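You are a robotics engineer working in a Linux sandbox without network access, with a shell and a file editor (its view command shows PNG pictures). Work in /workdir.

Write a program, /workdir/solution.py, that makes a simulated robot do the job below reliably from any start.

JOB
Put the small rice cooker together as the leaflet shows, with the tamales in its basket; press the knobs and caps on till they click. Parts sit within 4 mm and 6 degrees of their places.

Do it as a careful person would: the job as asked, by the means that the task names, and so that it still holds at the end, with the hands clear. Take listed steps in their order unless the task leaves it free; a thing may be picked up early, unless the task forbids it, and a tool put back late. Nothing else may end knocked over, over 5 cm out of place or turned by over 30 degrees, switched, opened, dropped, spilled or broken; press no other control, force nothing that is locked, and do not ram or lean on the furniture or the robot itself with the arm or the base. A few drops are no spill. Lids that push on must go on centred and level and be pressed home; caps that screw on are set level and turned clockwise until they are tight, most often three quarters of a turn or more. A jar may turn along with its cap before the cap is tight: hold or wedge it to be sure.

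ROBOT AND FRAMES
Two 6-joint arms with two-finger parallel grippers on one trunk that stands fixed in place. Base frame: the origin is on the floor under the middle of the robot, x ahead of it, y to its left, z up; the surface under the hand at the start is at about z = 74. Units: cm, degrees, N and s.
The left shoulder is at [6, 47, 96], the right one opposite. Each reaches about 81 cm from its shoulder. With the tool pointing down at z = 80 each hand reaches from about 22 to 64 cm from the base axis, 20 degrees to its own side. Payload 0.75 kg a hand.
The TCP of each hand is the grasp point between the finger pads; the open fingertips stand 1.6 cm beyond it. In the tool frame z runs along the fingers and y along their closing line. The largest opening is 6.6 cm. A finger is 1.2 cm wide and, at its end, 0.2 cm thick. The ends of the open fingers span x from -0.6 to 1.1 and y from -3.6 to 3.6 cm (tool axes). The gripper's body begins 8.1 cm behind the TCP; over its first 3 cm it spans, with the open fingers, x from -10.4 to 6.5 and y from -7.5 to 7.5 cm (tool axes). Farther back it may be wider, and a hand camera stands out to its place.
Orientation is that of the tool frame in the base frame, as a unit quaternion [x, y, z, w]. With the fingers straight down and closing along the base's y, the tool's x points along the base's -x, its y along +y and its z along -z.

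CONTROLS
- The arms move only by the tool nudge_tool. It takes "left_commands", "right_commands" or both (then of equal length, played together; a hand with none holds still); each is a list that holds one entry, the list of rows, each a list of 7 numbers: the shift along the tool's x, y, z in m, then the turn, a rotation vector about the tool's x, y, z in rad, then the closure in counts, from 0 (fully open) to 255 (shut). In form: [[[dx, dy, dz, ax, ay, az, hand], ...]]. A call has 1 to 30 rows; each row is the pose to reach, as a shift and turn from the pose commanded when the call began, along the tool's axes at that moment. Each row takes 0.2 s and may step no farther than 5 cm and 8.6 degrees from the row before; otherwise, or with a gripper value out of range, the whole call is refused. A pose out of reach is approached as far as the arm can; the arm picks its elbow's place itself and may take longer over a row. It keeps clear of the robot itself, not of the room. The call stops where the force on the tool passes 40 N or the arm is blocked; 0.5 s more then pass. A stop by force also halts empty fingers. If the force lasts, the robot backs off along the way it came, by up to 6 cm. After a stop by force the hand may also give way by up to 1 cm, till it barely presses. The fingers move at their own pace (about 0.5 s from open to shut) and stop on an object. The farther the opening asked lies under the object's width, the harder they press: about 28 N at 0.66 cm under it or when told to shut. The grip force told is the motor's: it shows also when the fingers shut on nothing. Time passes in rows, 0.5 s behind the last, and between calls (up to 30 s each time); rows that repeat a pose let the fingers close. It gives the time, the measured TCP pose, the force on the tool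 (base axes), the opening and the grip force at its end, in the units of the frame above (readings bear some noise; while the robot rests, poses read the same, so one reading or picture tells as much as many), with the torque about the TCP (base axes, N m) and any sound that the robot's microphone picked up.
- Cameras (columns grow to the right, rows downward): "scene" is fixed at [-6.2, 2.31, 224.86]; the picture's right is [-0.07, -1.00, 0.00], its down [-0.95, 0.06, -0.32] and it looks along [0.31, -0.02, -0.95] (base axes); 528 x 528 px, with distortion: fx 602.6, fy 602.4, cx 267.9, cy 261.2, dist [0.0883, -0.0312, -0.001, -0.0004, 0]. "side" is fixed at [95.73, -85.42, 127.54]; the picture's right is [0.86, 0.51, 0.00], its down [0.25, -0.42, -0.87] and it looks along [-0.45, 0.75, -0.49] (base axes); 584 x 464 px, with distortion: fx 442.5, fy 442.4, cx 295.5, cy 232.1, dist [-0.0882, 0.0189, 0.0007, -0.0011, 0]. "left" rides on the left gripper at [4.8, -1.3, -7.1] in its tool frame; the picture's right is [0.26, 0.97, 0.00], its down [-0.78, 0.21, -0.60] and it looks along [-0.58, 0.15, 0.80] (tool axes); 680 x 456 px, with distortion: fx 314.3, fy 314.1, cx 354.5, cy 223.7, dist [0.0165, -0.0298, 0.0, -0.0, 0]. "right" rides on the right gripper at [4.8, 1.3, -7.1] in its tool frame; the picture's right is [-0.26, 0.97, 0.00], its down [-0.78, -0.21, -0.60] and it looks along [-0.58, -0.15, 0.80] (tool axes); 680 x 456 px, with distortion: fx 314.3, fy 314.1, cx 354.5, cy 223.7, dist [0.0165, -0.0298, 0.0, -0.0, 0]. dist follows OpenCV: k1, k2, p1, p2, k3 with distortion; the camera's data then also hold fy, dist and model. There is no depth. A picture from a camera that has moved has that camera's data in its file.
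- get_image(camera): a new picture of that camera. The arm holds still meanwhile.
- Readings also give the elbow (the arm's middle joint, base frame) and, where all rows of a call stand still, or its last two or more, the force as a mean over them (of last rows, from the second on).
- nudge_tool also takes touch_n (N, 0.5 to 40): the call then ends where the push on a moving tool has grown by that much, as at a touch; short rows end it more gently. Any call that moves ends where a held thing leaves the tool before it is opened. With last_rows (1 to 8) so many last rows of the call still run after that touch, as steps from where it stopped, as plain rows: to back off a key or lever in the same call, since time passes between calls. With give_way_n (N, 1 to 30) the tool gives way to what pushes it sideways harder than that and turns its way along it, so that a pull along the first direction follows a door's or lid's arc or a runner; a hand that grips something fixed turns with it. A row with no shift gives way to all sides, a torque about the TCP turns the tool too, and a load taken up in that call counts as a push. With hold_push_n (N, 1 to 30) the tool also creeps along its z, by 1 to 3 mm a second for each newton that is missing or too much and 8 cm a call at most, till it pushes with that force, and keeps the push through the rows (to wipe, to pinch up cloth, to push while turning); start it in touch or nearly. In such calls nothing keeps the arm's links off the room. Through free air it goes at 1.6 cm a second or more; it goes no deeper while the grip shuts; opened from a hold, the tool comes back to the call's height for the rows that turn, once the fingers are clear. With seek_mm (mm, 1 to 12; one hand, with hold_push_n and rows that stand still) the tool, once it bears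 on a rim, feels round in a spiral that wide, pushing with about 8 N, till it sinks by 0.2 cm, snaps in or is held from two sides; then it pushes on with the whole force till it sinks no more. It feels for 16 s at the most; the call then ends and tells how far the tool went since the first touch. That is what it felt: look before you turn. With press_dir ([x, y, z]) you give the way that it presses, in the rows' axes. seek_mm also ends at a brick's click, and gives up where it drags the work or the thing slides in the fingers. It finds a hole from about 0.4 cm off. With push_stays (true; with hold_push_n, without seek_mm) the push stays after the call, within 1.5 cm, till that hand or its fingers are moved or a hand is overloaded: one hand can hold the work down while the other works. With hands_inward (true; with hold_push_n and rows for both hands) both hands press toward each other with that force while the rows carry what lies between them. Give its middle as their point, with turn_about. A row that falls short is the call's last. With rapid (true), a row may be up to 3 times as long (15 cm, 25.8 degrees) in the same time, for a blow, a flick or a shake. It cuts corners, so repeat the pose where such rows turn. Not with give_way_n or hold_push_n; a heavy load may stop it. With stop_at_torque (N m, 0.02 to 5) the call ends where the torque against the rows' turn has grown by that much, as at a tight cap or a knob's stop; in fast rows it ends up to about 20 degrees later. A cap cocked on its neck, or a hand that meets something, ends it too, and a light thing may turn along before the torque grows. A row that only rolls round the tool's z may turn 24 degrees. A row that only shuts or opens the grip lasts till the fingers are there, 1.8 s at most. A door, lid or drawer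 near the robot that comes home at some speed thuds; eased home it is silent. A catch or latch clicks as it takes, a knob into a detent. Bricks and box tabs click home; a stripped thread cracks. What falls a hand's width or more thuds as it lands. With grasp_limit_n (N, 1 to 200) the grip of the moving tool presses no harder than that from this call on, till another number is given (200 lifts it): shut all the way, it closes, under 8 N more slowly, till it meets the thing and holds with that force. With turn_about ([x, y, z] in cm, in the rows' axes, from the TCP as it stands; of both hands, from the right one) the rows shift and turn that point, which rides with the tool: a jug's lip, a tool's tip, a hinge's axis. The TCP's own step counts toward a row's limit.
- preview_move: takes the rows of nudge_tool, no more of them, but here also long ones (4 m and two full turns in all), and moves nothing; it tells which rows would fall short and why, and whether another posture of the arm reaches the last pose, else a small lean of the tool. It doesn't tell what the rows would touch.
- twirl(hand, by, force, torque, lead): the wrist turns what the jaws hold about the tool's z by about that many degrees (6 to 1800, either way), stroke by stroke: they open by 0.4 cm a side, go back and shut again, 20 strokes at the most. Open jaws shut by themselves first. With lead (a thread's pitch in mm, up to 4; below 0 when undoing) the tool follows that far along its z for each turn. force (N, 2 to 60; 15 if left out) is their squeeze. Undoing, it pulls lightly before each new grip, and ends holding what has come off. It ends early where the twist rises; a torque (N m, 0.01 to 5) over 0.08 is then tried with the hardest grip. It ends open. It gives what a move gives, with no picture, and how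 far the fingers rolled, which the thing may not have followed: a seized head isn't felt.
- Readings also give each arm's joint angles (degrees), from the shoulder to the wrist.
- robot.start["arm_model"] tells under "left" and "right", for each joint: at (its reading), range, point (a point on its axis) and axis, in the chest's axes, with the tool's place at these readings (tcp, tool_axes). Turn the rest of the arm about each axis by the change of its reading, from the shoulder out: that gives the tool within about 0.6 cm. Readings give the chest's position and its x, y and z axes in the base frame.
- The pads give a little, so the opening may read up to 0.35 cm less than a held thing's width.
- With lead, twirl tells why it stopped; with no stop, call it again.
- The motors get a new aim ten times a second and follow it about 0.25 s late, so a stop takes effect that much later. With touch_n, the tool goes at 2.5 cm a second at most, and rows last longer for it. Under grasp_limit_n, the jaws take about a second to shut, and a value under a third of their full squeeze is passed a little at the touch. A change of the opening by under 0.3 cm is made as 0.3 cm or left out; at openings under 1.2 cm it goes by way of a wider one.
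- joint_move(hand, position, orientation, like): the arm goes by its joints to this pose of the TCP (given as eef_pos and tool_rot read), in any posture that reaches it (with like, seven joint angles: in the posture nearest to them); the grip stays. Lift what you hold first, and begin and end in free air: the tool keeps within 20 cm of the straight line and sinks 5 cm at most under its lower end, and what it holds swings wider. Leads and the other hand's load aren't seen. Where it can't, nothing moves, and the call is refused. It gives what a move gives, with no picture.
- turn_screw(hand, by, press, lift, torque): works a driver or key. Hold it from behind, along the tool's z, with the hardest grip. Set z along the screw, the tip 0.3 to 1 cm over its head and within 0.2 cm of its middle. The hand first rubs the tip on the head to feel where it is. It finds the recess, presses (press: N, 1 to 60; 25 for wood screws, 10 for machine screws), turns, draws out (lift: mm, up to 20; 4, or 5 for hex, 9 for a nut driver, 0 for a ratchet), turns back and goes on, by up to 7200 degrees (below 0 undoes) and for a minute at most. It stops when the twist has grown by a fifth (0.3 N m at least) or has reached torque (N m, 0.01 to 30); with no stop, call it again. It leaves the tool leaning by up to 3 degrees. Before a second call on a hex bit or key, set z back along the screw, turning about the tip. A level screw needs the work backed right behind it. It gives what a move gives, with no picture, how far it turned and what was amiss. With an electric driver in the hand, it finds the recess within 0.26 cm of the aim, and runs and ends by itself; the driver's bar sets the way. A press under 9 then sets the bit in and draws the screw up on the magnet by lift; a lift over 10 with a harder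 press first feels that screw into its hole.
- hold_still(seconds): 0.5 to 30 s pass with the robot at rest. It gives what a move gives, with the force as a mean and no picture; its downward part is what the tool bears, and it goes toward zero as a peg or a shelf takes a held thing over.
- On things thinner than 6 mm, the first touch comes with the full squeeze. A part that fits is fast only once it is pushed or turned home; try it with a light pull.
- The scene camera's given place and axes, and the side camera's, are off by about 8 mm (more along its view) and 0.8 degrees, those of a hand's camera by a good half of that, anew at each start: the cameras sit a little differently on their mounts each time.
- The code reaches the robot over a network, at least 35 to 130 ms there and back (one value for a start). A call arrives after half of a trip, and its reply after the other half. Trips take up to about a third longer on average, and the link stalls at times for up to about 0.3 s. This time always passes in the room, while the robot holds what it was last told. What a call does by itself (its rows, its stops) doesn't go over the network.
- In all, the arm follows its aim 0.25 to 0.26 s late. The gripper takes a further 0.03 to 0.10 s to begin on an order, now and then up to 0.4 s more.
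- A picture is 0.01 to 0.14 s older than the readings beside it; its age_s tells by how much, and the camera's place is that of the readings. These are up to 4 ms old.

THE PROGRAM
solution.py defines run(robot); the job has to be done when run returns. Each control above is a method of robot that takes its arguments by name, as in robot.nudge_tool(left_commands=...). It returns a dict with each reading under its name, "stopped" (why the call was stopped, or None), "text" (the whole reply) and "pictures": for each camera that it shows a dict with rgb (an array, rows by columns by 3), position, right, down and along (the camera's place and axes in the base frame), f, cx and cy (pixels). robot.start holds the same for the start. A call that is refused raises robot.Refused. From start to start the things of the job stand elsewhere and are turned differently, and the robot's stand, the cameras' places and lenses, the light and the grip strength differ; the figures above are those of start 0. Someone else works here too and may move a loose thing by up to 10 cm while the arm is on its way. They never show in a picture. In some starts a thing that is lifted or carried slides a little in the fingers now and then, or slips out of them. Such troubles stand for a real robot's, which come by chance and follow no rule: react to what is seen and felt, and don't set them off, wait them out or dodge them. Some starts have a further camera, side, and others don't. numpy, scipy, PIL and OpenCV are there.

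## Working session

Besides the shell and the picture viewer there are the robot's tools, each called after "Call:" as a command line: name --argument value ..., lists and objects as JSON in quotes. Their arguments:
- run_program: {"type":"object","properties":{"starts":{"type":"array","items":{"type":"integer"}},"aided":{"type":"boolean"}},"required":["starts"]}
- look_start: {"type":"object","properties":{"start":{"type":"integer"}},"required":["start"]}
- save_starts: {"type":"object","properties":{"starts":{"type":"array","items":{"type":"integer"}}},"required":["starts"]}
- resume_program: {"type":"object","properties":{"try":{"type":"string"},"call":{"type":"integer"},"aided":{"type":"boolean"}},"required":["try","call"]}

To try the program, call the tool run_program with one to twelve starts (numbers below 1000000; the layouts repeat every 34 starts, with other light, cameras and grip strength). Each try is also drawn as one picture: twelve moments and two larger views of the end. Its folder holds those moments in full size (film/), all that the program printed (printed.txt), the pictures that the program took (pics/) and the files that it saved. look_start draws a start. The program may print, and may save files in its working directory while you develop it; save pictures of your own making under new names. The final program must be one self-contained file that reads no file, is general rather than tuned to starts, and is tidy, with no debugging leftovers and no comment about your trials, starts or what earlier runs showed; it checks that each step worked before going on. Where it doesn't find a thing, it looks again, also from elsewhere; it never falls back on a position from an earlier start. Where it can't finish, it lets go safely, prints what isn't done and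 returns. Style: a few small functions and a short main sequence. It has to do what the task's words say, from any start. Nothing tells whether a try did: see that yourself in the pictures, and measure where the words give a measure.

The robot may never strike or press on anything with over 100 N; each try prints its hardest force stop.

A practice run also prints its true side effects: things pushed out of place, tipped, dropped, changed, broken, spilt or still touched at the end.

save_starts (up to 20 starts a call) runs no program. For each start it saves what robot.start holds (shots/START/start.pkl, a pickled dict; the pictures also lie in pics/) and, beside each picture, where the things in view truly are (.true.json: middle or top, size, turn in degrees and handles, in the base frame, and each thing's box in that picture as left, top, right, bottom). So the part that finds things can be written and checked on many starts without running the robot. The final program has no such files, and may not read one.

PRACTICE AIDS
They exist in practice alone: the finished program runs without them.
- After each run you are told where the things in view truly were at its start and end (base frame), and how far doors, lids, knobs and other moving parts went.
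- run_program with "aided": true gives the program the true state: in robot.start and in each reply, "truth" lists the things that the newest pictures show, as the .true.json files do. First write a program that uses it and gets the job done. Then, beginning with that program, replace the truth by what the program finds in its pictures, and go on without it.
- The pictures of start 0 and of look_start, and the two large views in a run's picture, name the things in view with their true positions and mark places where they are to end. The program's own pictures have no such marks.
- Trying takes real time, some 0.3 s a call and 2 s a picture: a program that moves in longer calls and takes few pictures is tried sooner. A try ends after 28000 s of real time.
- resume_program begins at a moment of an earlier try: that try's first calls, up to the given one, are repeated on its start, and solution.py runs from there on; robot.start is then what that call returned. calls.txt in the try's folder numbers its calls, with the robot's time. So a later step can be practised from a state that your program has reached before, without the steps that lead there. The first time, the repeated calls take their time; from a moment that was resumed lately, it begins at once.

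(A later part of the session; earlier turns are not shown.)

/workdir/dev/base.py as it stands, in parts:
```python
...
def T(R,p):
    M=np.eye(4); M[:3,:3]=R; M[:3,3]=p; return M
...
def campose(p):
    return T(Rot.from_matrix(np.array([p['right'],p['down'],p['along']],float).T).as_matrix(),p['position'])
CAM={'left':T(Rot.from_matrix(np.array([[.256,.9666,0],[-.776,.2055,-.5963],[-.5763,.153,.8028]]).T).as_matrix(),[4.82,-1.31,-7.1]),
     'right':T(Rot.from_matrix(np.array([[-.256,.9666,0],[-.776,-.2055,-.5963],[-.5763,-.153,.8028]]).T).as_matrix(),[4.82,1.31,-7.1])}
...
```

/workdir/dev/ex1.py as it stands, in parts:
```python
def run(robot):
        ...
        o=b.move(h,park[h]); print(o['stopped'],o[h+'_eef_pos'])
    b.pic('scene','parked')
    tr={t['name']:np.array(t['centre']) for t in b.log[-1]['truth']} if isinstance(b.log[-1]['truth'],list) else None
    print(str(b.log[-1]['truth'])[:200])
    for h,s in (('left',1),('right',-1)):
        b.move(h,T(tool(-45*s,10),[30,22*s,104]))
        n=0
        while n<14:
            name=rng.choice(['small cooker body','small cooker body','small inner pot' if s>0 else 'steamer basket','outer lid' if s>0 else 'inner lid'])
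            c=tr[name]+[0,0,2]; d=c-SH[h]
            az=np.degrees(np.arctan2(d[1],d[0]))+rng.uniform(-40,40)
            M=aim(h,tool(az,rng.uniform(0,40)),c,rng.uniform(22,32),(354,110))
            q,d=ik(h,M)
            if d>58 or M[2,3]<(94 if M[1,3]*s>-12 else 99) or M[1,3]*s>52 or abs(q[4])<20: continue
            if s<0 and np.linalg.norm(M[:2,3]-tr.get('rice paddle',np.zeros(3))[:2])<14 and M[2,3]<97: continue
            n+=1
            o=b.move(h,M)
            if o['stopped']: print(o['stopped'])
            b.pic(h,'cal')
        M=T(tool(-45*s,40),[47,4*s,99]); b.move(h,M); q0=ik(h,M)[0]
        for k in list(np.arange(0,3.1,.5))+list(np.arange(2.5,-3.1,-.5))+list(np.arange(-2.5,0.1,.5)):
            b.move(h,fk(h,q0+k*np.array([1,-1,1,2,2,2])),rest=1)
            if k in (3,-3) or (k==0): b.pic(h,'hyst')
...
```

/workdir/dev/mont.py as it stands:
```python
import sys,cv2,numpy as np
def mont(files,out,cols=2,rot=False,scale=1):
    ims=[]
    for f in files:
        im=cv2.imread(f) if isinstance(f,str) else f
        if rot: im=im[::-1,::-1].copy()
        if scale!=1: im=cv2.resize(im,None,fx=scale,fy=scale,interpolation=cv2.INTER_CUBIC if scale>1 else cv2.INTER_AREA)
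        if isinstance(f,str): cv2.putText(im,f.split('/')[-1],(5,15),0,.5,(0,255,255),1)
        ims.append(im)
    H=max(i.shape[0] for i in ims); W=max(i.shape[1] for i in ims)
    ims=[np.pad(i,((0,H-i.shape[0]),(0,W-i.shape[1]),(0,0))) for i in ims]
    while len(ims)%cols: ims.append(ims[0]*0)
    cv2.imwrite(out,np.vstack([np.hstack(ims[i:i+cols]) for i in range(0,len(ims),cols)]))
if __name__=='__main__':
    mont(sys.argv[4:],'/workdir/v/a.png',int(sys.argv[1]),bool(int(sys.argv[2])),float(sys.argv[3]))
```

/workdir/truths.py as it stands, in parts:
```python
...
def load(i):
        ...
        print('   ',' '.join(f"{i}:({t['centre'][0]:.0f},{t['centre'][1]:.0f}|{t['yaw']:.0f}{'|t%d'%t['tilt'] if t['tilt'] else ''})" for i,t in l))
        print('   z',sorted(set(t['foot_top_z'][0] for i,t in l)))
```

View /workdir/v/a.png

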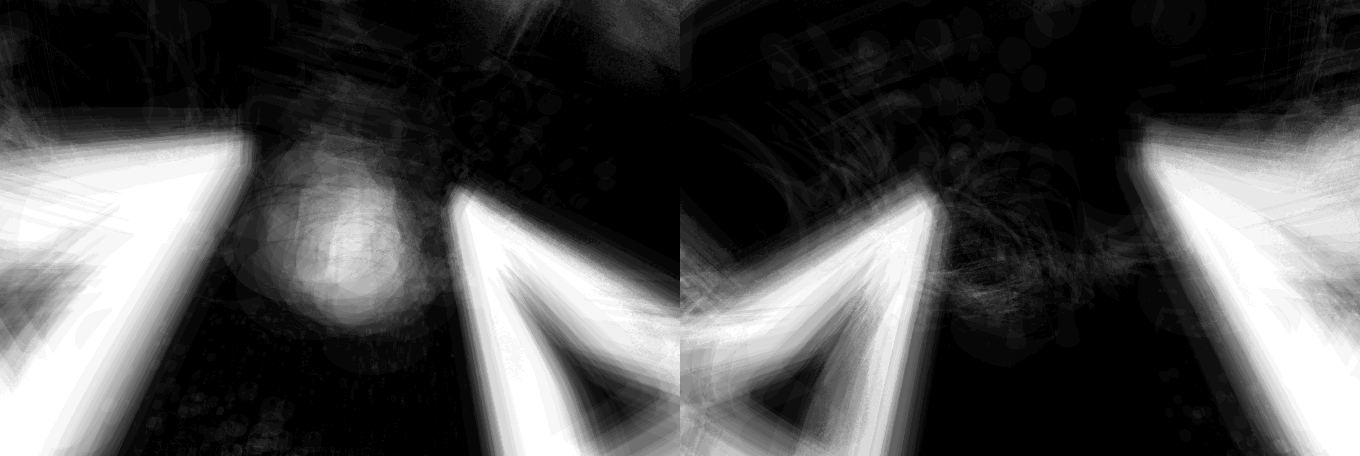

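```bash
cd /workdir/dev; cat > core.py <<'E'
import cv2
import numpy as np
from scipy.spatial.transform import Rotation

# ---------------------------------------------------------------- geometry

EX, EY, EZ = np.eye(3)


def unit(v):
    return v / np.maximum(np.linalg.norm(v, axis=-1, keepdims=True), 1e-9)


def frame(position=(0, 0, 0), rotation=np.eye(3)):
    pose = np.eye(4)
    pose[:3, :3], pose[:3, 3] = rotation, position
    return pose


def inv(pose):
    return frame(-pose[:3, :3].T @ pose[:3, 3], pose[:3, :3].T)


def apply(pose, points):
    return np.asarray(points, float) @ pose[:3, :3].T + pose[:3, 3]


def spin(vector):
    return cv2.Rodrigues(np.asarray(vector, float))[0]


def turn(axis, degrees):
    return spin(axis * np.radians(degrees))


def rotvec(rotation):
    return Rotation.from_matrix(rotation[:3, :3]).as_rotvec()


def angle(a, b):
    return np.degrees(np.arccos(np.clip(unit(a) @ unit(b), -1, 1)))


def heading(v):
    return np.degrees(np.arctan2(v[1], v[0]))


def wrap(degrees, period=360):
    return (degrees + period / 2) % period - period / 2


def twisted(pose, twist):
    """The pose after a small shift and a turn about its own origin, both in base axes."""
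    return frame(pose[:3, 3] + twist[:3], spin(twist[3:]) @ pose[:3, :3])


def twist_between(a, b):
    return np.r_[b[:3, 3] - a[:3, 3], rotvec(b[:3, :3] @ a[:3, :3].T)]


def shifted(pose, by):
    return frame(pose[:3, 3] + by, pose[:3, :3])


# ---------------------------------------------------------------- shapes

class Shape:
    """A union of tubes and boxes, with samples along the edges that a camera can see."""

    def __init__(self):
        self.tubes, self.boxes, self.edges = [], [], np.zeros((0, 12))

    def edge(self, points, tangents, normals, rounding, spread=45, crease=0.5):
        """Edge samples: the surface normal swings by +-spread about `normals`, round `points`."""
        extra = [rounding, np.radians(spread), crease]
        self.edges = np.vstack([self.edges, np.hstack(np.broadcast_arrays(points, tangents, normals, extra))])
        return self

    def rim(self, radius, z, out, up, rounding=0.08, at=(0, 0), crease=0.5):
        a = np.linspace(0, 2 * np.pi, 40 if radius < 3 else 100, endpoint=False)
        radial = np.c_[np.cos(a), np.sin(a), 0 * a]
        points = radial * (radius - out * rounding) + [*at, z - up * rounding]
        return self.edge(points, np.cross(EZ, radial), unit(out * radial + up * EZ), rounding,
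                         45 if out and up else 90, crease)

    def tube(self, radius, z0, z1, bore=0, at=(0, 0), rounding=0.08, rims=True):
        self.tubes.append((*at, z0, z1, radius, bore, 0.06 + 0.3 * rounding))
        z = np.linspace(z0, z1, 12)[2:-2, None]
        self.edge(z * EZ + [*at, 0], EZ, EX, radius, 180, 0)
        if rims:
            self.rim(radius, z0, 1, -1, rounding, at).rim(radius, z1, 1, 1, rounding, at)
        if rims and bore:
            self.rim(bore, z1, -1, 1, rounding, at)
        return self

    def box(self, centre, half, rounding):
        self.boxes.append((*centre, *half, 0.06 + 0.45 * rounding))
        core = np.array(half) - rounding
        for i, along in enumerate(np.eye(3)):
            u, v = np.roll(along, 1), np.roll(along, 2)
            steps = np.linspace(-1, 1, 14 if half[i] > 3 else 6)[:, None] * along
            for side in (u + v, u - v, v - u, -u - v):
                self.edge(centre + (steps + side) * core, along, unit(side), rounding, crease=0.3 * (rounding < 0.5))
        return self

    def outline(self, eye):
        """Points, tangents, outward normals and weights of the edges that face the eye."""
        p, t, m = self.edges[:, :3], self.edges[:, 3:6], self.edges[:, 6:9]
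        rounding, spread, crease = self.edges[:, 9:].T
        sight = eye - p
        sight -= np.sum(sight * t, 1)[:, None] * t
        sine = np.minimum(rounding / (np.linalg.norm(sight, axis=1) + 1e-6), 1)[:, None]
        sight = unit(sight)
        aside = np.sqrt(1 - sine ** 2) * np.cross(t, sight)
        normals = np.array([sine * sight + aside, sine * sight - aside, m])
        weight = 1.0 * (np.sum(normals * m, 2) >= np.cos(spread))
        weight[2] = crease * (np.sum(sight * m, 1) > np.sin(spread))
        k, i = np.nonzero(weight)
        self.ids = k * len(p) + i
        self.all = (p + rounding[:, None] * normals).reshape(-1, 3)
        return p[i] + rounding[i, None] * normals[k, i], t[i], normals[k, i], weight[k, i]

    def hides(self, points, eye):
        """Which of the points this shape hides from the eye."""
        ray = eye - points
        ray[np.abs(ray) < 1e-9] = 1e-9
        hidden = np.zeros(len(points), bool)
        for x, y, z0, z1, radius, bore, slack in self.tubes:
            span = np.sort((np.array([[z0 + slack], [z1 - slack]]) - points[:, 2]) / ray[:, 2], 0).clip(0, 1)
            start, way = points[:, :2] - (x, y), ray[:, :2]
            nearest = np.clip(-np.sum(start * way, 1) / np.sum(way * way, 1), *span)
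            r = np.linalg.norm(start + np.array([nearest, *span])[..., None] * way, axis=2)
            hidden |= (span[1] > span[0]) & (r[0] < radius - slack) & (r[1:].max(0) > bore + slack * (bore > 0))
        for box in np.array(self.boxes):
            half = box[3:6] - box[6]
            span = np.sort([(box[:3] - half - points) / ray, (box[:3] + half - points) / ray], 0)
            hidden |= span[0].max(1).clip(0) < span[1].min(1).clip(None, 1)
        return hidden

    def distance(self, points):
        """Signed distance of the points from the shape."""
        best = np.full(len(points), np.inf)
        gaps = [np.abs(points - box[:3]) - box[3:6] for box in np.array(self.boxes)]
        for x, y, z0, z1, radius, bore, _ in self.tubes:
            r = np.hypot(points[:, 0] - x, points[:, 1] - y)
            across = np.maximum(r - radius, bore - r) if bore > 3 else r - radius
            gaps.append(np.c_[across, np.maximum(z0 - points[:, 2], points[:, 2] - z1)])
        for gap in gaps:
            best = np.minimum(best, np.linalg.norm(gap.clip(0), axis=1) + gap.max(1).clip(None, 0))
        return best


# ---------------------------------------------------------------- pictures

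def sample(image, pixels):
    pixels = np.float32(pixels)
    flat = pixels.reshape(len(pixels), -1, 2)
    values = cv2.remap(image, flat, None, cv2.INTER_LINEAR, borderMode=cv2.BORDER_REPLICATE)
    return values.reshape(pixels.shape[:-1] + image.shape[2:])


class View:
    """One picture with its camera."""

    def __init__(self, picture):
        self.rgb = picture["rgb"]
        axes = np.array([picture["right"], picture["down"], picture["along"]], float).T
        self.pose = frame(picture["position"], Rotation.from_matrix(axes).as_matrix())
        self.focal = np.array([picture["f"], picture.get("fy", picture["f"])])
        self.centre = np.array([picture["cx"], picture["cy"]])
        self.dist = np.array(picture.get("dist", np.zeros(5)), float)
        self.free = np.ones(self.rgb.shape[:2], np.uint8)
        tone = cv2.GaussianBlur(np.float32(self.rgb), (0, 0), 0.7)
        tone = 40 * np.log(tone + 50)
        self.slopes = [cv2.Sobel(tone, cv2.CV_32F, *order, scale=1 / 8) for order in ((1, 0), (0, 1))]

    def project(self, points):
        local = apply(inv(self.pose), points)
        xy = local[..., :2] / np.maximum(local[..., 2:], 0.05)
        x, y = xy[..., :1], xy[..., 1:]
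        k1, k2, p1, p2, k3 = self.dist
        r2 = np.minimum(x * x + y * y, 2.2)
        xy = xy * (1 + r2 * (k1 + r2 * (k2 + r2 * k3)) + 2 * p1 * y + 2 * p2 * x) + r2 * [p2, p1]
        return xy * self.focal + self.centre

    def rays(self, pixels):
        flat = ((np.reshape(pixels, (-1, 1, 2)) - self.centre) / self.focal).astype(float)
        xy = cv2.undistortPoints(flat, np.eye(3), self.dist)[:, 0]
        return unit(np.c_[xy, np.ones(len(xy))] @ self.pose[:3, :3].T)

    def shows(self, pixels):
        size = np.array(self.free.shape[::-1])
        col, row = np.clip(pixels, 0, size - 1).astype(int).T
        return np.all((pixels > 2) & (pixels < size - 3), 1) & (self.free[row, col] > 0)

    def edginess(self, pixels, normals):
        """Strength (0..1) of an edge across the normals at pixels (samples, places, 2), and the raw slope."""
        gx, gy = (sample(slope, pixels) for slope in self.slopes)
        nx, ny = normals[:, None, :1], normals[:, None, 1:]
        across = np.linalg.norm(gx * nx + gy * ny, axis=2)
        excess = (across - 1.5 * np.linalg.norm(gy * nx - gx * ny, axis=2) - 0.15).clip(0)
        return excess / (excess + 1.2), across


class Thing:
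    def __init__(self, name, shape, pose):
        self.name, self.shape, self.pose = name, shape, pose


def visible_outline(view, thing, others):
    """Base-frame points, pixels, outward pixel normals and weights of the thing's visible edges."""
    eye = view.pose[:3, 3]
    points, tangents, normals, weight = thing.shape.outline(apply(inv(thing.pose), eye))
    ids = thing.shape.ids
    points, ahead, outward = (apply(thing.pose, points + 0.02 * d) for d in (0, tangents, normals))
    pixels = view.project(points)
    keep = view.shows(pixels)
    for other in {thing, *others}:
        local = inv(other.pose)
        keep[keep] = ~other.shape.hides(apply(local, points[keep]), apply(local, eye))
    points, pixels = points[keep], pixels[keep]
    across = unit(view.project(ahead[keep]) - pixels)[:, ::-1] * [1, -1]
    across *= np.where(np.sum(across * (view.project(outward[keep]) - pixels), 1) < 0, -1, 1)[:, None]
    thing.ids = ids[keep]
    return points, pixels, across, weight[keep]


def edge_peaks(view, pixels, normals, reach):
    """Offsets and strengths of the picture's edges along each normal."""
    steps = np.arange(-np.ceil(reach) - 1, np.ceil(reach) + 2)
    strength, slope = view.edginess(pixels[:, None] + steps[:, None] * normals[:, None], normals)
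    before, here, after = slope[:, :-2], slope[:, 1:-1], slope[:, 2:]
    peak = (here > before) & (here >= after)
    offsets = steps[1:-1] + peak * 0.5 * (after - before) / np.maximum(2 * here - before - after, 1e-6)
    return offsets, strength[:, 1:-1] * peak


def pixel_jacobian(view, points, pixels, normals, origin):
    """How far each edge moves along its normal for a twist of the points about the origin."""
    shift = np.stack([np.sum((view.project(points + 0.01 * d) - pixels) * normals, 1) for d in np.eye(3)], 1) / 0.01
    return np.hstack([shift, np.cross(points - origin, shift)])


def best_shift(view, pixels, normals, weight, reach):
    """The shift in pixels that lays an outline best on the picture's edges."""
    pick = np.linspace(0, len(pixels) - 1, min(len(pixels), 250)).astype(int)
    steps = np.arange(-reach, reach + 0.1, max(1, reach / 25))
    grid = np.stack(np.meshgrid(steps, steps), -1)
    score = weight[pick] @ view.edginess(pixels[pick, None] + grid.reshape(-1, 2), normals[pick])[0]
    score = cv2.GaussianBlur(score.reshape(grid.shape[:2]), (0, 0), 1.0)
    score *= 1 - 0.15 * np.sum(grid ** 2, 2) / reach ** 2
    return grid.reshape(-1, 2)[score.argmax()]


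def refine(views, things, others, free, reaches=(8, 4, 2.5)):
    """Fits poses to the edges in the views. `free` maps each view or thing that may move to
    its prior (pose, 6 x 6 information). Returns the information matrix of the result."""
    slot = {item: slice(6 * i, 6 * i + 6) for i, item in enumerate(free)}
    size = 6 * len(free)
    for reach in reaches:
        prior, gap = np.zeros((size, size)), np.zeros(size)
        for item, (pose, information) in free.items():
            prior[slot[item], slot[item]], gap[slot[item]] = information, twist_between(item.pose, pose)
        rows = []
        for view in views:
            for thing in things:
                points, pixels, normals, weight = visible_outline(view, thing, others)
                if len(points) > 3 and (view in free or thing in free):
                    jacobian = np.zeros((len(points), size))
                    for item, sign in ((thing, 1), (view, -1)):
                        if item in free:
                            jacobian[:, slot[item]] = sign * pixel_jacobian(view, points, pixels, normals, item.pose[:3, 3])
                    rows.append((jacobian, weight, *edge_peaks(view, pixels, normals, reach)))
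        if not rows:
            return prior
        jacobian, weight, offsets, strength = (np.concatenate(column) for column in zip(*rows))
        step = np.zeros(size)
        for width in reach * np.array([0.5, 0.45, 0.4, 0.35, 0.3, 0.27, 0.25]):
            belief = strength * np.exp(-0.5 * ((offsets - (jacobian @ step)[:, None]) / width) ** 2)
            total = belief.sum(1) + 1e-9
            trust = weight * total / (total + 0.15) / (4 * width ** 2 + 2)
            information = (jacobian.T * trust) @ jacobian + prior
            step = np.linalg.solve(information, jacobian.T @ (trust * (belief * offsets).sum(1) / total) + prior @ gap)
        for item in free:
            item.pose = twisted(item.pose, step[slot[item]])
    return information


def support(view, thing, others, reach=1.5):
    """The share of the thing's visible outline that lies on edges, and how much outline there is."""
    _, pixels, normals, weight = visible_outline(view, thing, others)
    if len(pixels) < 4:
        return 0.0, 0.0
    offsets, strength = edge_peaks(view, pixels, normals, reach)
    return weight @ (strength * (np.abs(offsets) < reach)).max(1) / weight.sum(), weight.sum()


def spread(position, degrees):
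    """Information matrix for standard deviations in cm and degrees (numbers or triples)."""
    return np.diag(1 / np.r_[np.broadcast_to(position, 3), np.radians(np.broadcast_to(degrees, 3))] ** 2)
E
cat > dims.py <<'E'
from core import *
DIM=dict(bR=9.05,bH=11.5,bB=7.7,bF=3.3,bG=1.2,bGR=9.1,cW=4.75,cY=-15.3,cH=4.0,pX=2.5,pY=-12.9,pR=.35,pH=4.9,
 lX=-9.3,lY=-8.2,lR=2.35,lB=1.9,lZ0=6.5,lZ1=7.5,rX=9.3,rY=-8.2,rR=2.05,rB=1.55,rZ0=6.5,rZ1=7.5,bOff=2.9,
 potR=7.55,potH=9.4,potW=.2,
 kR=8.4,kH=5.0,kZ0=.6,kW=.25,kF=1.0,kRib=1.8,kRib2=5.4,kRibH=1.4,
 iR=8.4,iZ0=.5,iZ1=.8,iS=.75,iSH=4.3,iP=.5,iH=5.2,
 oR=8.95,oH=2.0,oBR=1.45,oBB=.8,oBH=4.0,oVX=5.4,oVR=.8,oVB=.45,oVH=3.1,oHX=-5.4,oHR=.45,
 cupR=2.3,cupB=1.45,cupZ=3.2,cupS=1.75,hR=2.0,hB=1.0,hZ=4.3,hS=1.4,
 vR=.8,vZ=1.3,vS=.35,tW=1.4,tH=1.1,tL=4.,tRo=.7,kTop=1.1,kSh=1.75)
def shapes(D):
    globals().update(D)
    S={}
    b=Shape().tube(bR,0,bH,bB,rounding=.15).rim(bB,bF,1,1,0.01).rim(bR,bG,1,-1,0.01)
    b.tubes.append((0,0,0,bF,bR,0,.1))
    b.box((0,(cY-6)/2,cH/2),(cW,(-6-cY)/2,cH/2),.3)
    for s in (-1,1): b.tube(pR,cH,pH,at=(s*pX,pY),rounding=.05)
    b.tube(lR,lZ0,lZ1,lB,(lX,lY),.06).tube(rR,rZ0,rZ1,rB,(rX,rY),.06)
    S['small cooker body']=b
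    p=Shape().tube(potR,0,potH,potR-potW,rims=False).rim(potR,0,1,-1,.2).rim(potR-potW/2,potH,0,1,potW/2)
    S['small inner pot']=p
    k=Shape().tube(kR,kZ0,kH,kR-kW,rims=False).rim(kR,kZ0,1,-1,.08).rim(kR-kW/2,kH,0,1,kW/2)
    k.tubes.append((0,0,kZ0,kF,kR,0,.1))
    for y,l in ((kRib,4.3),(-kRib,4.3),(kRib2,3.),(-kRib2,3.)):
        k.edge(np.linspace(-l,l,14)[:,None]*EX+[0,y,kRibH-.1],EX,EZ,.1,90,0)
    S['steamer basket']=k
    S['inner lid']=Shape().tube(iR,iZ0,iZ1,rounding=.05).tube(iS,iZ1,iSH).tube(iP,iSH,iH)
    S['outer lid']=Shape().tube(oR,0,oH,rounding=.15).tube(oBR,oH,oBH,oBB).tube(oVR,oH,oVH,oVB,(oVX,0)).rim(oHR,oH,-1,1,.02,(oHX,0),1)
    S['drip cup']=Shape().tube(cupR,cupZ,4.8,cupB).tube(cupS,0,cupZ)
    S['paddle holder']=Shape().tube(hR,hZ,6.1,hB).tube(hS,0,hZ)
    S['float valve']=Shape().tube(vR,vZ,2.7).tube(vS,0,vZ,rounding=.04)
    S['lid knob']=Shape().tube(1.9,0,kSh).rim(kTop,2.2,1,1,.02)
    S['vent cap']=Shape().tube(1.45,0,1.7,rounding=.12)
    S['timer knob']=Shape().tube(1.35,0,1.8,rounding=.12)
    S['button cap']=Shape().tube(1.05,0,1.6,rounding=.12)
    S['tamale']=Shape().box((0,0,tH),(tL,tW,tH),tRo)
    S['rice paddle']=Shape().tube(.9,0,10.5)
    return S
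def truth_things(tr,S,off=2.9):
    out=[]
    for t in tr:
        R=turn(EZ,t['yaw']); p=np.array(t['centre'])-EZ*t['size'][2]/2
        if t['tilt']==0: p[2]=t['foot_top_z'][0]
        if 'body' in t['name']: p=p+R@[0,off,0]
        th=Thing(t['name'],S[t['name']],frame(p,R)); th.tilt=t['tilt']; out.append(th)
    return out
FINGER=np.array([[.5,0,1.7],[-.5,0,1.7],[.5,.2,1.7],[-.5,.2,1.7],[1.6,.5,-3.6],[1.6,2.35,-3.3],[-2.5,.65,-5.2],[-2.5,2.5,-5.2]])
KNUCKLE=np.array([[x,y,z] for y in (.55,2.5) for x,z in ((1.6,-3.5),(2.1,-4.3),(2.15,-5.0),(1.6,-5.6),(-2.5,-5.2))])
def mask_fingers(view,toolpose,opening,grow=14):
    m=np.zeros_like(view.free)
    for s in (1,-1):
        for part in (FINGER,KNUCKLE):
            P=(part+[0,opening/2,0])*[1,s,1]
            px=view.project(apply(toolpose,P)).clip(-3000,3000)
            cv2.fillConvexPoly(m,cv2.convexHull(np.int32(px)),1)
    view.free=1-cv2.dilate(m,np.ones((2*grow+1,)*2,np.uint8))
def draw(view,things,others=None,s=1,crop=None):
    im=cv2.resize(view.rgb[:,:,::-1].copy(),None,fx=s,fy=s,interpolation=cv2.INTER_CUBIC)
    for t in things:
        _,px,n,w=visible_outline(view,t,things if others is None else others)
        for p,ww in zip(px,w): cv2.circle(im,tuple(np.int32(((p+.5)*s-.5)*16)),10,(255,0,255) if ww==1 else (0,255,255),-1,cv2.LINE_AA,4)
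    return im
E
cat > an3.py <<'E'
import pickle,time,sys
from dims import *
from mont import mont
S=shapes(DIM)
out=[];ims=[]
for st in (0,1,3):
    log,mv=pickle.load(open(f'../runs/006_start{st}/log.pkl','rb'))
    th=truth_things(log[0]['truth'],S)
    for l in log:
        if l['tag'] not in('cal','hyst','parked'): continue
        v=View(l['pic']); h=l['cam']; v.read=v.pose.copy(); v.l=l; v.st=st
        if h!='scene':
            tp=frame(l['read'][h+'_eef_pos'],Rotation.from_quat(l['read'][h+'_tool_rot']).as_matrix()); v.tp=tp
            mask_fingers(v,tp,l['read'][h+'_opening'])
        t0=time.time()
        o=[visible_outline(v,t,th) for t in th]
        px,n,w=(np.concatenate([x[i] for x in o]) for i in (1,2,3))
        sh=best_shift(v,px,n,w,40 if h!='scene' else 15)
        v.pose=twisted(v.pose,np.r_[0,0,0,v.pose[:3,:3]@[sh[1]/v.focal[0],-sh[0]/v.focal[0],0]])
        refine([v],th,th,{v:(v.read,spread(1.5,4))},(16,12,8,6,4,2.5) if h!='scene' else (4,3,2))
        s=np.array([support(v,t,th) for t in th]); s=s[:,0]@s[:,1]/s[:,1].sum()
        if h!='scene':
            tt=v.pose@inv(v.read)@tp; d=twist_between(tp,tt)
            print(st,h,sh.round(),round(s,2),d[:3].round(2),np.degrees(d[3:]).round(1),round(time.time()-t0,2))
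        else: print(st,h,sh,s,twist_between(v.read,v.pose))
        out.append((st,l,v.pose,s))
        if st==0: ims.append(draw(v,th))
pickle.dump(out,open('cal.pkl','wb'))
mont([ims[i] for i in (1,2,5,20,21,23)],'../v/a.png',3,False,.9)
E
python3 an3.py | head -40
```

```text
0 scene [-5.  3.] 0.6129694750655353 [ 0.99786416 -0.22837423  0.17298443  0.00139227  0.00481589 -0.02174093]
0 left [0. 5.] 0.43 [-0.31  0.39  0.06] [ 0.7 -0.7 -0.3] 0.3
0 left [-18.  -3.] 0.55 [-0.63  0.17  0.57] [ 1.1 -3.2  2.1] 0.24
0 left [-6.  2.] 0.38 [-0.11  0.38  0.31] [ 0.8 -1.3  0.6] 0.26
0 left [-10. -10.] 0.56 [-0.32  0.12  0.54] [ 2.4 -1.9  0.8] 0.28
0 left [0. 5.] 0.42 [-0.16  0.49 -0.06] [ 0.5 -0.5 -0.6] 0.28
0 left [-11.  -5.] 0.52 [-0.37 -0.08  0.7 ] [ 1.6 -2.   1.9] 0.25
0 left [-11.  -6.] 0.54 [-0.44 -0.05  0.62] [ 1.7 -2.4  1.9] 0.25
0 left [-10.   6.] 0.53 [-0.72  0.76  0.03] [ 2.  -0.7  0.2] 0.3
0 left [ -6. -10.] 0.59 [-0.59 -0.01  0.62] [ 0.8 -2.2  1.1] 0.26
0 left [ 8. -6.] 0.48 [-0.38 -0.05  0.68] [-0.3 -0.7 -0.5] 0.28
0 left [-3. -5.] 0.42 [-0.57 -0.13  0.13] [ 1.3 -1.3 -0.2] 0.29
0 left [13. -5.] 0.47 [-0.52 -0.03  0.62] [-0.7 -0.7 -0.9] 0.28
0 left [ -3. -10.] 0.45 [-0.14  0.29  0.61] [-0.5 -1.6  0.4] 0.26
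0 left [  6. -13.] 0.47 [-0.36 -0.06  0.99] [-1.1 -1.5 -0.1] 0.29
0 left [ 5. -3.] 0.51 [-0.61  0.18  0.1 ] [-0.6 -1.6 -0.6] 0.27
0 left [ 2. -5.] 0.52 [-0.07  0.08  0.42] [-0.3 -0.6 -0.4] 0.25
0 left [ 5. -5.] 0.53 [-0.65  0.16  0.1 ] [-0.6 -1.7 -0.6] 0.25
0 left [ 6. -2.] 0.59 [-1.32  0.24  0.01] [-0.5 -2.3 -0.4] 0.24
0 left [ 6. -3.] 0.55 [-0.33  0.1   0.23] [-0.5 -0.7 -0.6] 0.26
0 right [ 8. 14.] 0.65 [-0.39 -0.67 -0.39] [ 2.4  2.  -1.3] 0.24
0 right [8. 3.] 0.32 [ 0.73 -0.54 -0.69] [ 1.1  1.7 -0.6] 0.27
0 right [  8. -29.] 0.53 [1.44 0.16 0.61] [ 4.1 -2.1 -2.1] 0.3
0 right [0. 8.] 0.49 [-0.03 -0.2  -0.69] [ 2.1  3.4 -1.9] 0.29
0 right [-6. -5.] 0.58 [ 0.3   0.34 -0.29] [ 4.2  1.1 -1.3] 0.27
0 right [-8. 10.] 0.51 [ 0.34 -0.3   0.08] [ 2.1  3.2 -0.7] 0.23
0 right [11. -6.] 0.47 [ 1.01 -0.56  0.07] [ 1.7  3.1 -2.1] 0.28
0 right [-3. 10.] 0.53 [ 0.06 -0.51 -0.05] [ 2.4  2.7 -1.2] 0.24
0 right [ 2. -6.] 0.56 [ 0.19  0.21 -0.4 ] [ 3.9  0.9 -2.4] 0.28
0 right [-5.  6.] 0.52 [-0.16 -0.56 -0.27] [ 2.8  1.6 -1.3] 0.23
0 right [14. 19.] 0.42 [ 0.75 -0.78 -0.51] [ 0.   4.7 -2.1] 0.27
0 right [19.  5.] 0.42 [ 1.05 -0.82 -0.45] [ 0.7  3.3 -2.4] 0.26
0 right [26. 10.] 0.38 [ 0.59 -0.96 -0.79] [ 0.1  3.1 -3.1] 0.26
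0 right [2. 3.] 0.54 [ 0.02 -0.25 -0.47] [ 3.9  2.4 -2.3] 0.25
0 right [11. -3.] 0.46 [ 1.25 -0.77 -0.9 ] [ 1.1  3.2 -1.2] 0.26
0 right [16.  5.] 0.39 [ 1.17 -0.79 -0.77] [ 1.   3.5 -1.3] 0.27
0 right [10. -5.] 0.49 [ 1.2  -0.73 -0.89] [ 0.9  3.  -1.2] 0.26
0 right [16. -2.] 0.52 [ 1.76 -1.9  -0.08] [ 0.9  3.3 -0.2] 0.24
0 right [18.  3.] 0.49 [ 0.67 -1.16 -0.82] [ 1.6  2.4 -1.9] 0.26
1 scene [-4. -5.] 0.6717963842659321 [ 1.46892297  1.15207829 -1.97119739 -0.01469388  0.01986832 -0.0199171 ]
```

View /workdir/v/a.png

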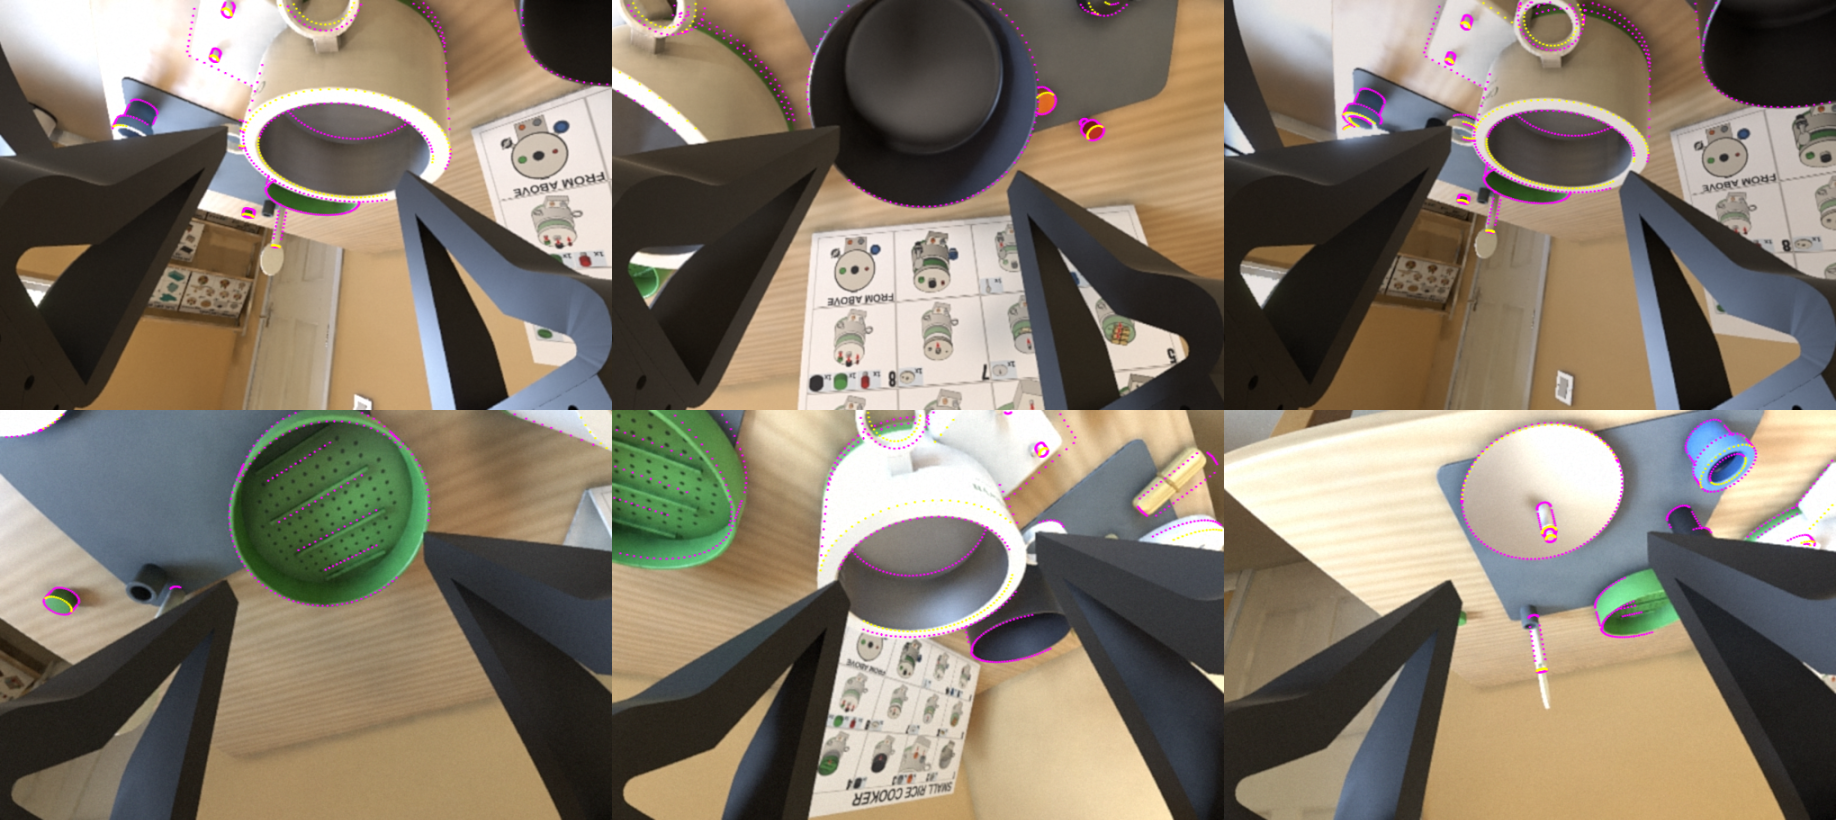

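```bash
cd /workdir/dev; cat > ba.py <<'E'
import pickle,time,sys,json,os
import scipy.sparse as sp, scipy.sparse.linalg as spl
import dims
from dims import *
from mont import mont
def ba(views,D,keys,reaches,sd=.3,verbose=True):
    D=dict(D); D0=dict(D)
    things=list({t for v in views for t in v.things})
    for reach in reaches:
        S=shapes(D)
        for t in things: t.shape=S[t.name]
        SD={}
        for k in keys:
            S2=shapes({**D,k:D[k]+.01})
            SD[k]={n:S2[n] for n in S if not np.array_equal(S2[n].edges,S[n].edges)}
        items=views+things; slot={it:len(keys)+6*i for i,it in enumerate(items)}; n=len(keys)+6*len(items)
        Js=[];W=[];O=[];St=[]
        for v in views:
            for t in v.things:
                if t.name=='rice paddle' and not D.get('pad'): continue
                P,px,nn,w=visible_outline(v,t,v.things)
                if len(P)<4: continue
                eye=apply(inv(t.pose),v.pose[:3,3]); base=t.shape.all[t.ids]
                cols=[];vals=[]
                Jt=pixel_jacobian(v,P,px,nn,t.pose[:3,3]); Jv=-pixel_jacobian(v,P,px,nn,v.pose[:3,3])
                for j in range(6): cols+=[slot[t]+j,slot[v]+j]; vals+=[Jt[:,j],Jv[:,j]]
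                for j,k in enumerate(keys):
                    if t.name in SD[k]:
                        s2=SD[k][t.name]; s2.outline(eye)
                        d=(s2.all[t.ids]-base)@t.pose[:3,:3].T/.01
                        cols.append(j); vals.append(np.sum(d*Jt[:,:3],1))
                m=len(P)
                Js.append(sp.csr_matrix((np.array(vals).T.ravel(),np.tile(cols,m),np.arange(m+1)*len(cols)),shape=(m,n)))
                o,s=edge_peaks(v,px,nn,reach); O.append(o);St.append(s)
                dist=np.linalg.norm(t.pose[:3,3]-v.pose[:3,3]); W.append(w*min(1,(v.focal[0]/dist/ (12 if t.shape.tubes and t.shape.tubes[0][4]<3 else 5)))**2)
        J=sp.vstack(Js).tocsr();W=np.concatenate(W);O=np.concatenate(O);St=np.concatenate(St)
        pr=np.zeros((n,n));gap=np.zeros(n)
        for j,k in enumerate(keys): pr[j,j]=1/sd**2; gap[j]=0
        for it in items:
            s=slice(slot[it],slot[it]+6); pr[s,s]=it.prior[1]; gap[s]=twist_between(it.pose,it.prior[0])
        step=np.zeros(n)
        for width in reach*np.array([.5,.4,.35,.3,.25]):
            b=St*np.exp(-.5*((O-(J@step)[:,None])/width)**2); tot=b.sum(1)+1e-9
            tr=W*tot/(tot+.15)/(4*width**2+2)
            H=(J.T@sp.diags(tr)@J).toarray()+pr
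            step=np.linalg.solve(H,J.T@(tr*(b*O).sum(1)/tot)+pr@gap)
        for j,k in enumerate(keys): D[k]+=step[j]
        for it in items: it.pose=twisted(it.pose,step[slot[it]:slot[it]+6])
        if verbose: print(reach,round(float(W@(tot/(tot+.15))/W.sum()),3),end='; ')
    S=shapes(D)
    for t in things: t.shape=S[t.name]
    print(); print(' '.join(f'{k}={D[k]:.2f}' for k in keys))
    return D
def init_view(pic,h,read,th):
    v=View(pic); v.read=v.pose.copy(); v.h=h; v.things=th; v.rd=read
    if h!='scene':
        v.tp=v.pose@inv(CAM[h]); mask_fingers(v,v.tp,read[h+'_opening'])
    o=[visible_outline(v,t,th) for t in th]
    px,n,w=(np.concatenate([x[i] for x in o]) for i in (1,2,3))
    v.prior=(v.read,spread(1.5,4))
    if len(px)<30: v.s=0; return v
    sh=best_shift(v,px,n,w,40 if h!='scene' else 15)
    v.pose=twisted(v.pose,np.r_[0,0,0,v.pose[:3,:3]@[sh[1]/v.focal[0],-sh[0]/v.focal[0],0]])
    refine([v],th,th,{v:v.prior},(16,12,8,6,4,2.5) if h!='scene' else (4,3,2))
    s=np.array([support(v,t,th) for t in th]); v.s=s[:,0]@s[:,1]/s[:,1].sum()
    return v
from base import CAM
def load(D,sts=(0,1,3)):
    S=shapes(D); views=[]
    for st in sts:
        log,mv=pickle.load(open(f'../runs/006_start{st}/log.pkl','rb'))
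        th=truth_things(log[0]['truth'],S,D['bOff'])
        for t in th:
            t.prior=(t.pose.copy(),spread([.03,.03,.02],[.05,.05,.3]) if not t.tilt else spread(.2,4))
            if 'body' in t.name: t.prior=(t.pose.copy(),spread([.5,.5,.01],[.03,.03,.3]))
        L=[(l['pic'],l['cam'],l['read'],l['tag']) for l in log if l['tag'] in('cal','parked','hyst')]
        if st==0: L=[(p,c,{c+'_opening':6.6},'close') for tag,c,p,_ in pickle.load(open('../runs/005_start0/log.pkl','rb'))[6:-1]]+L
        for p,c,r,tag in L:
            v=init_view(p,c,r,th); v.st=st; v.tag=tag; views.append(v)
    return views
if __name__=='__main__':
    D={**DIM,'bR':8.9,'cW':4.5,'cY':-15.,'bOff':2.9}
    views=load(D,(0,1))
    keys=[k for k in D if k not in('bOff','bH','potH','kH','iH','oBH','bGR','kF','tRo','potW','kW','tH')]
    D=ba(views,D,keys,(16,16,12,12,8,8,6,6,4,4,3))
    json.dump(D,open('D.json','w'))
    for t in views[0].things[:1]: print(twist_between(t.prior[0],t.pose))
    mont([draw(views[i],views[i].things,s=2)[:600,300:1200] for i in (1,4,5,6)],'../v/a.png',2,True)
E
time python3 ba.py
```

```text
16 0.8; 16 0.817; 12 0.791; 12 0.788; 8 0.751; 8 0.751; 6 0.723; 6 0.724; 4 0.673; 4 0.674; 3 0.63; 
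bR=9.25 bB=7.74 bF=3.93 bG=1.87 cW=5.00 cY=-14.98 cH=3.85 pX=2.60 pY=-13.31 pR=-0.00 pH=4.72 lX=-9.65 lY=-8.53 lR=2.14 lB=2.11 lZ0=6.79 lZ1=8.36 rX=9.32 rY=-8.44 rR=2.09 rB=1.55 rZ0=7.24 rZ1=8.36 potR=7.44 kR=8.28 kZ0=0.67 kRib=2.13 kRib2=6.38 kRibH=1.52 iR=8.46 iZ0=0.93 iZ1=1.02 iS=0.81 iSH=4.11 iP=0.53 oR=8.99 oH=2.41 oBR=1.70 oBB=0.81 oVX=5.51 oVR=0.95 oVB=0.93 oVH=3.51 oHX=-5.49 oHR=0.42 cupR=2.30 cupB=1.47 cupZ=3.27 cupS=1.67 hR=1.97 hB=0.96 hZ=4.52 hS=1.37 vR=0.74 vZ=1.28 vS=0.35 tW=1.37 tL=3.94 kTop=1.66 kSh=1.72
[-1.33780043e-01 -1.14001366e-01 -2.66374001e-03 -1.27680731e-04
 -4.24288267e-04 -5.18048993e-05]
real	1m8.182s
user	1m20.085s
sys	0m1.545s
```

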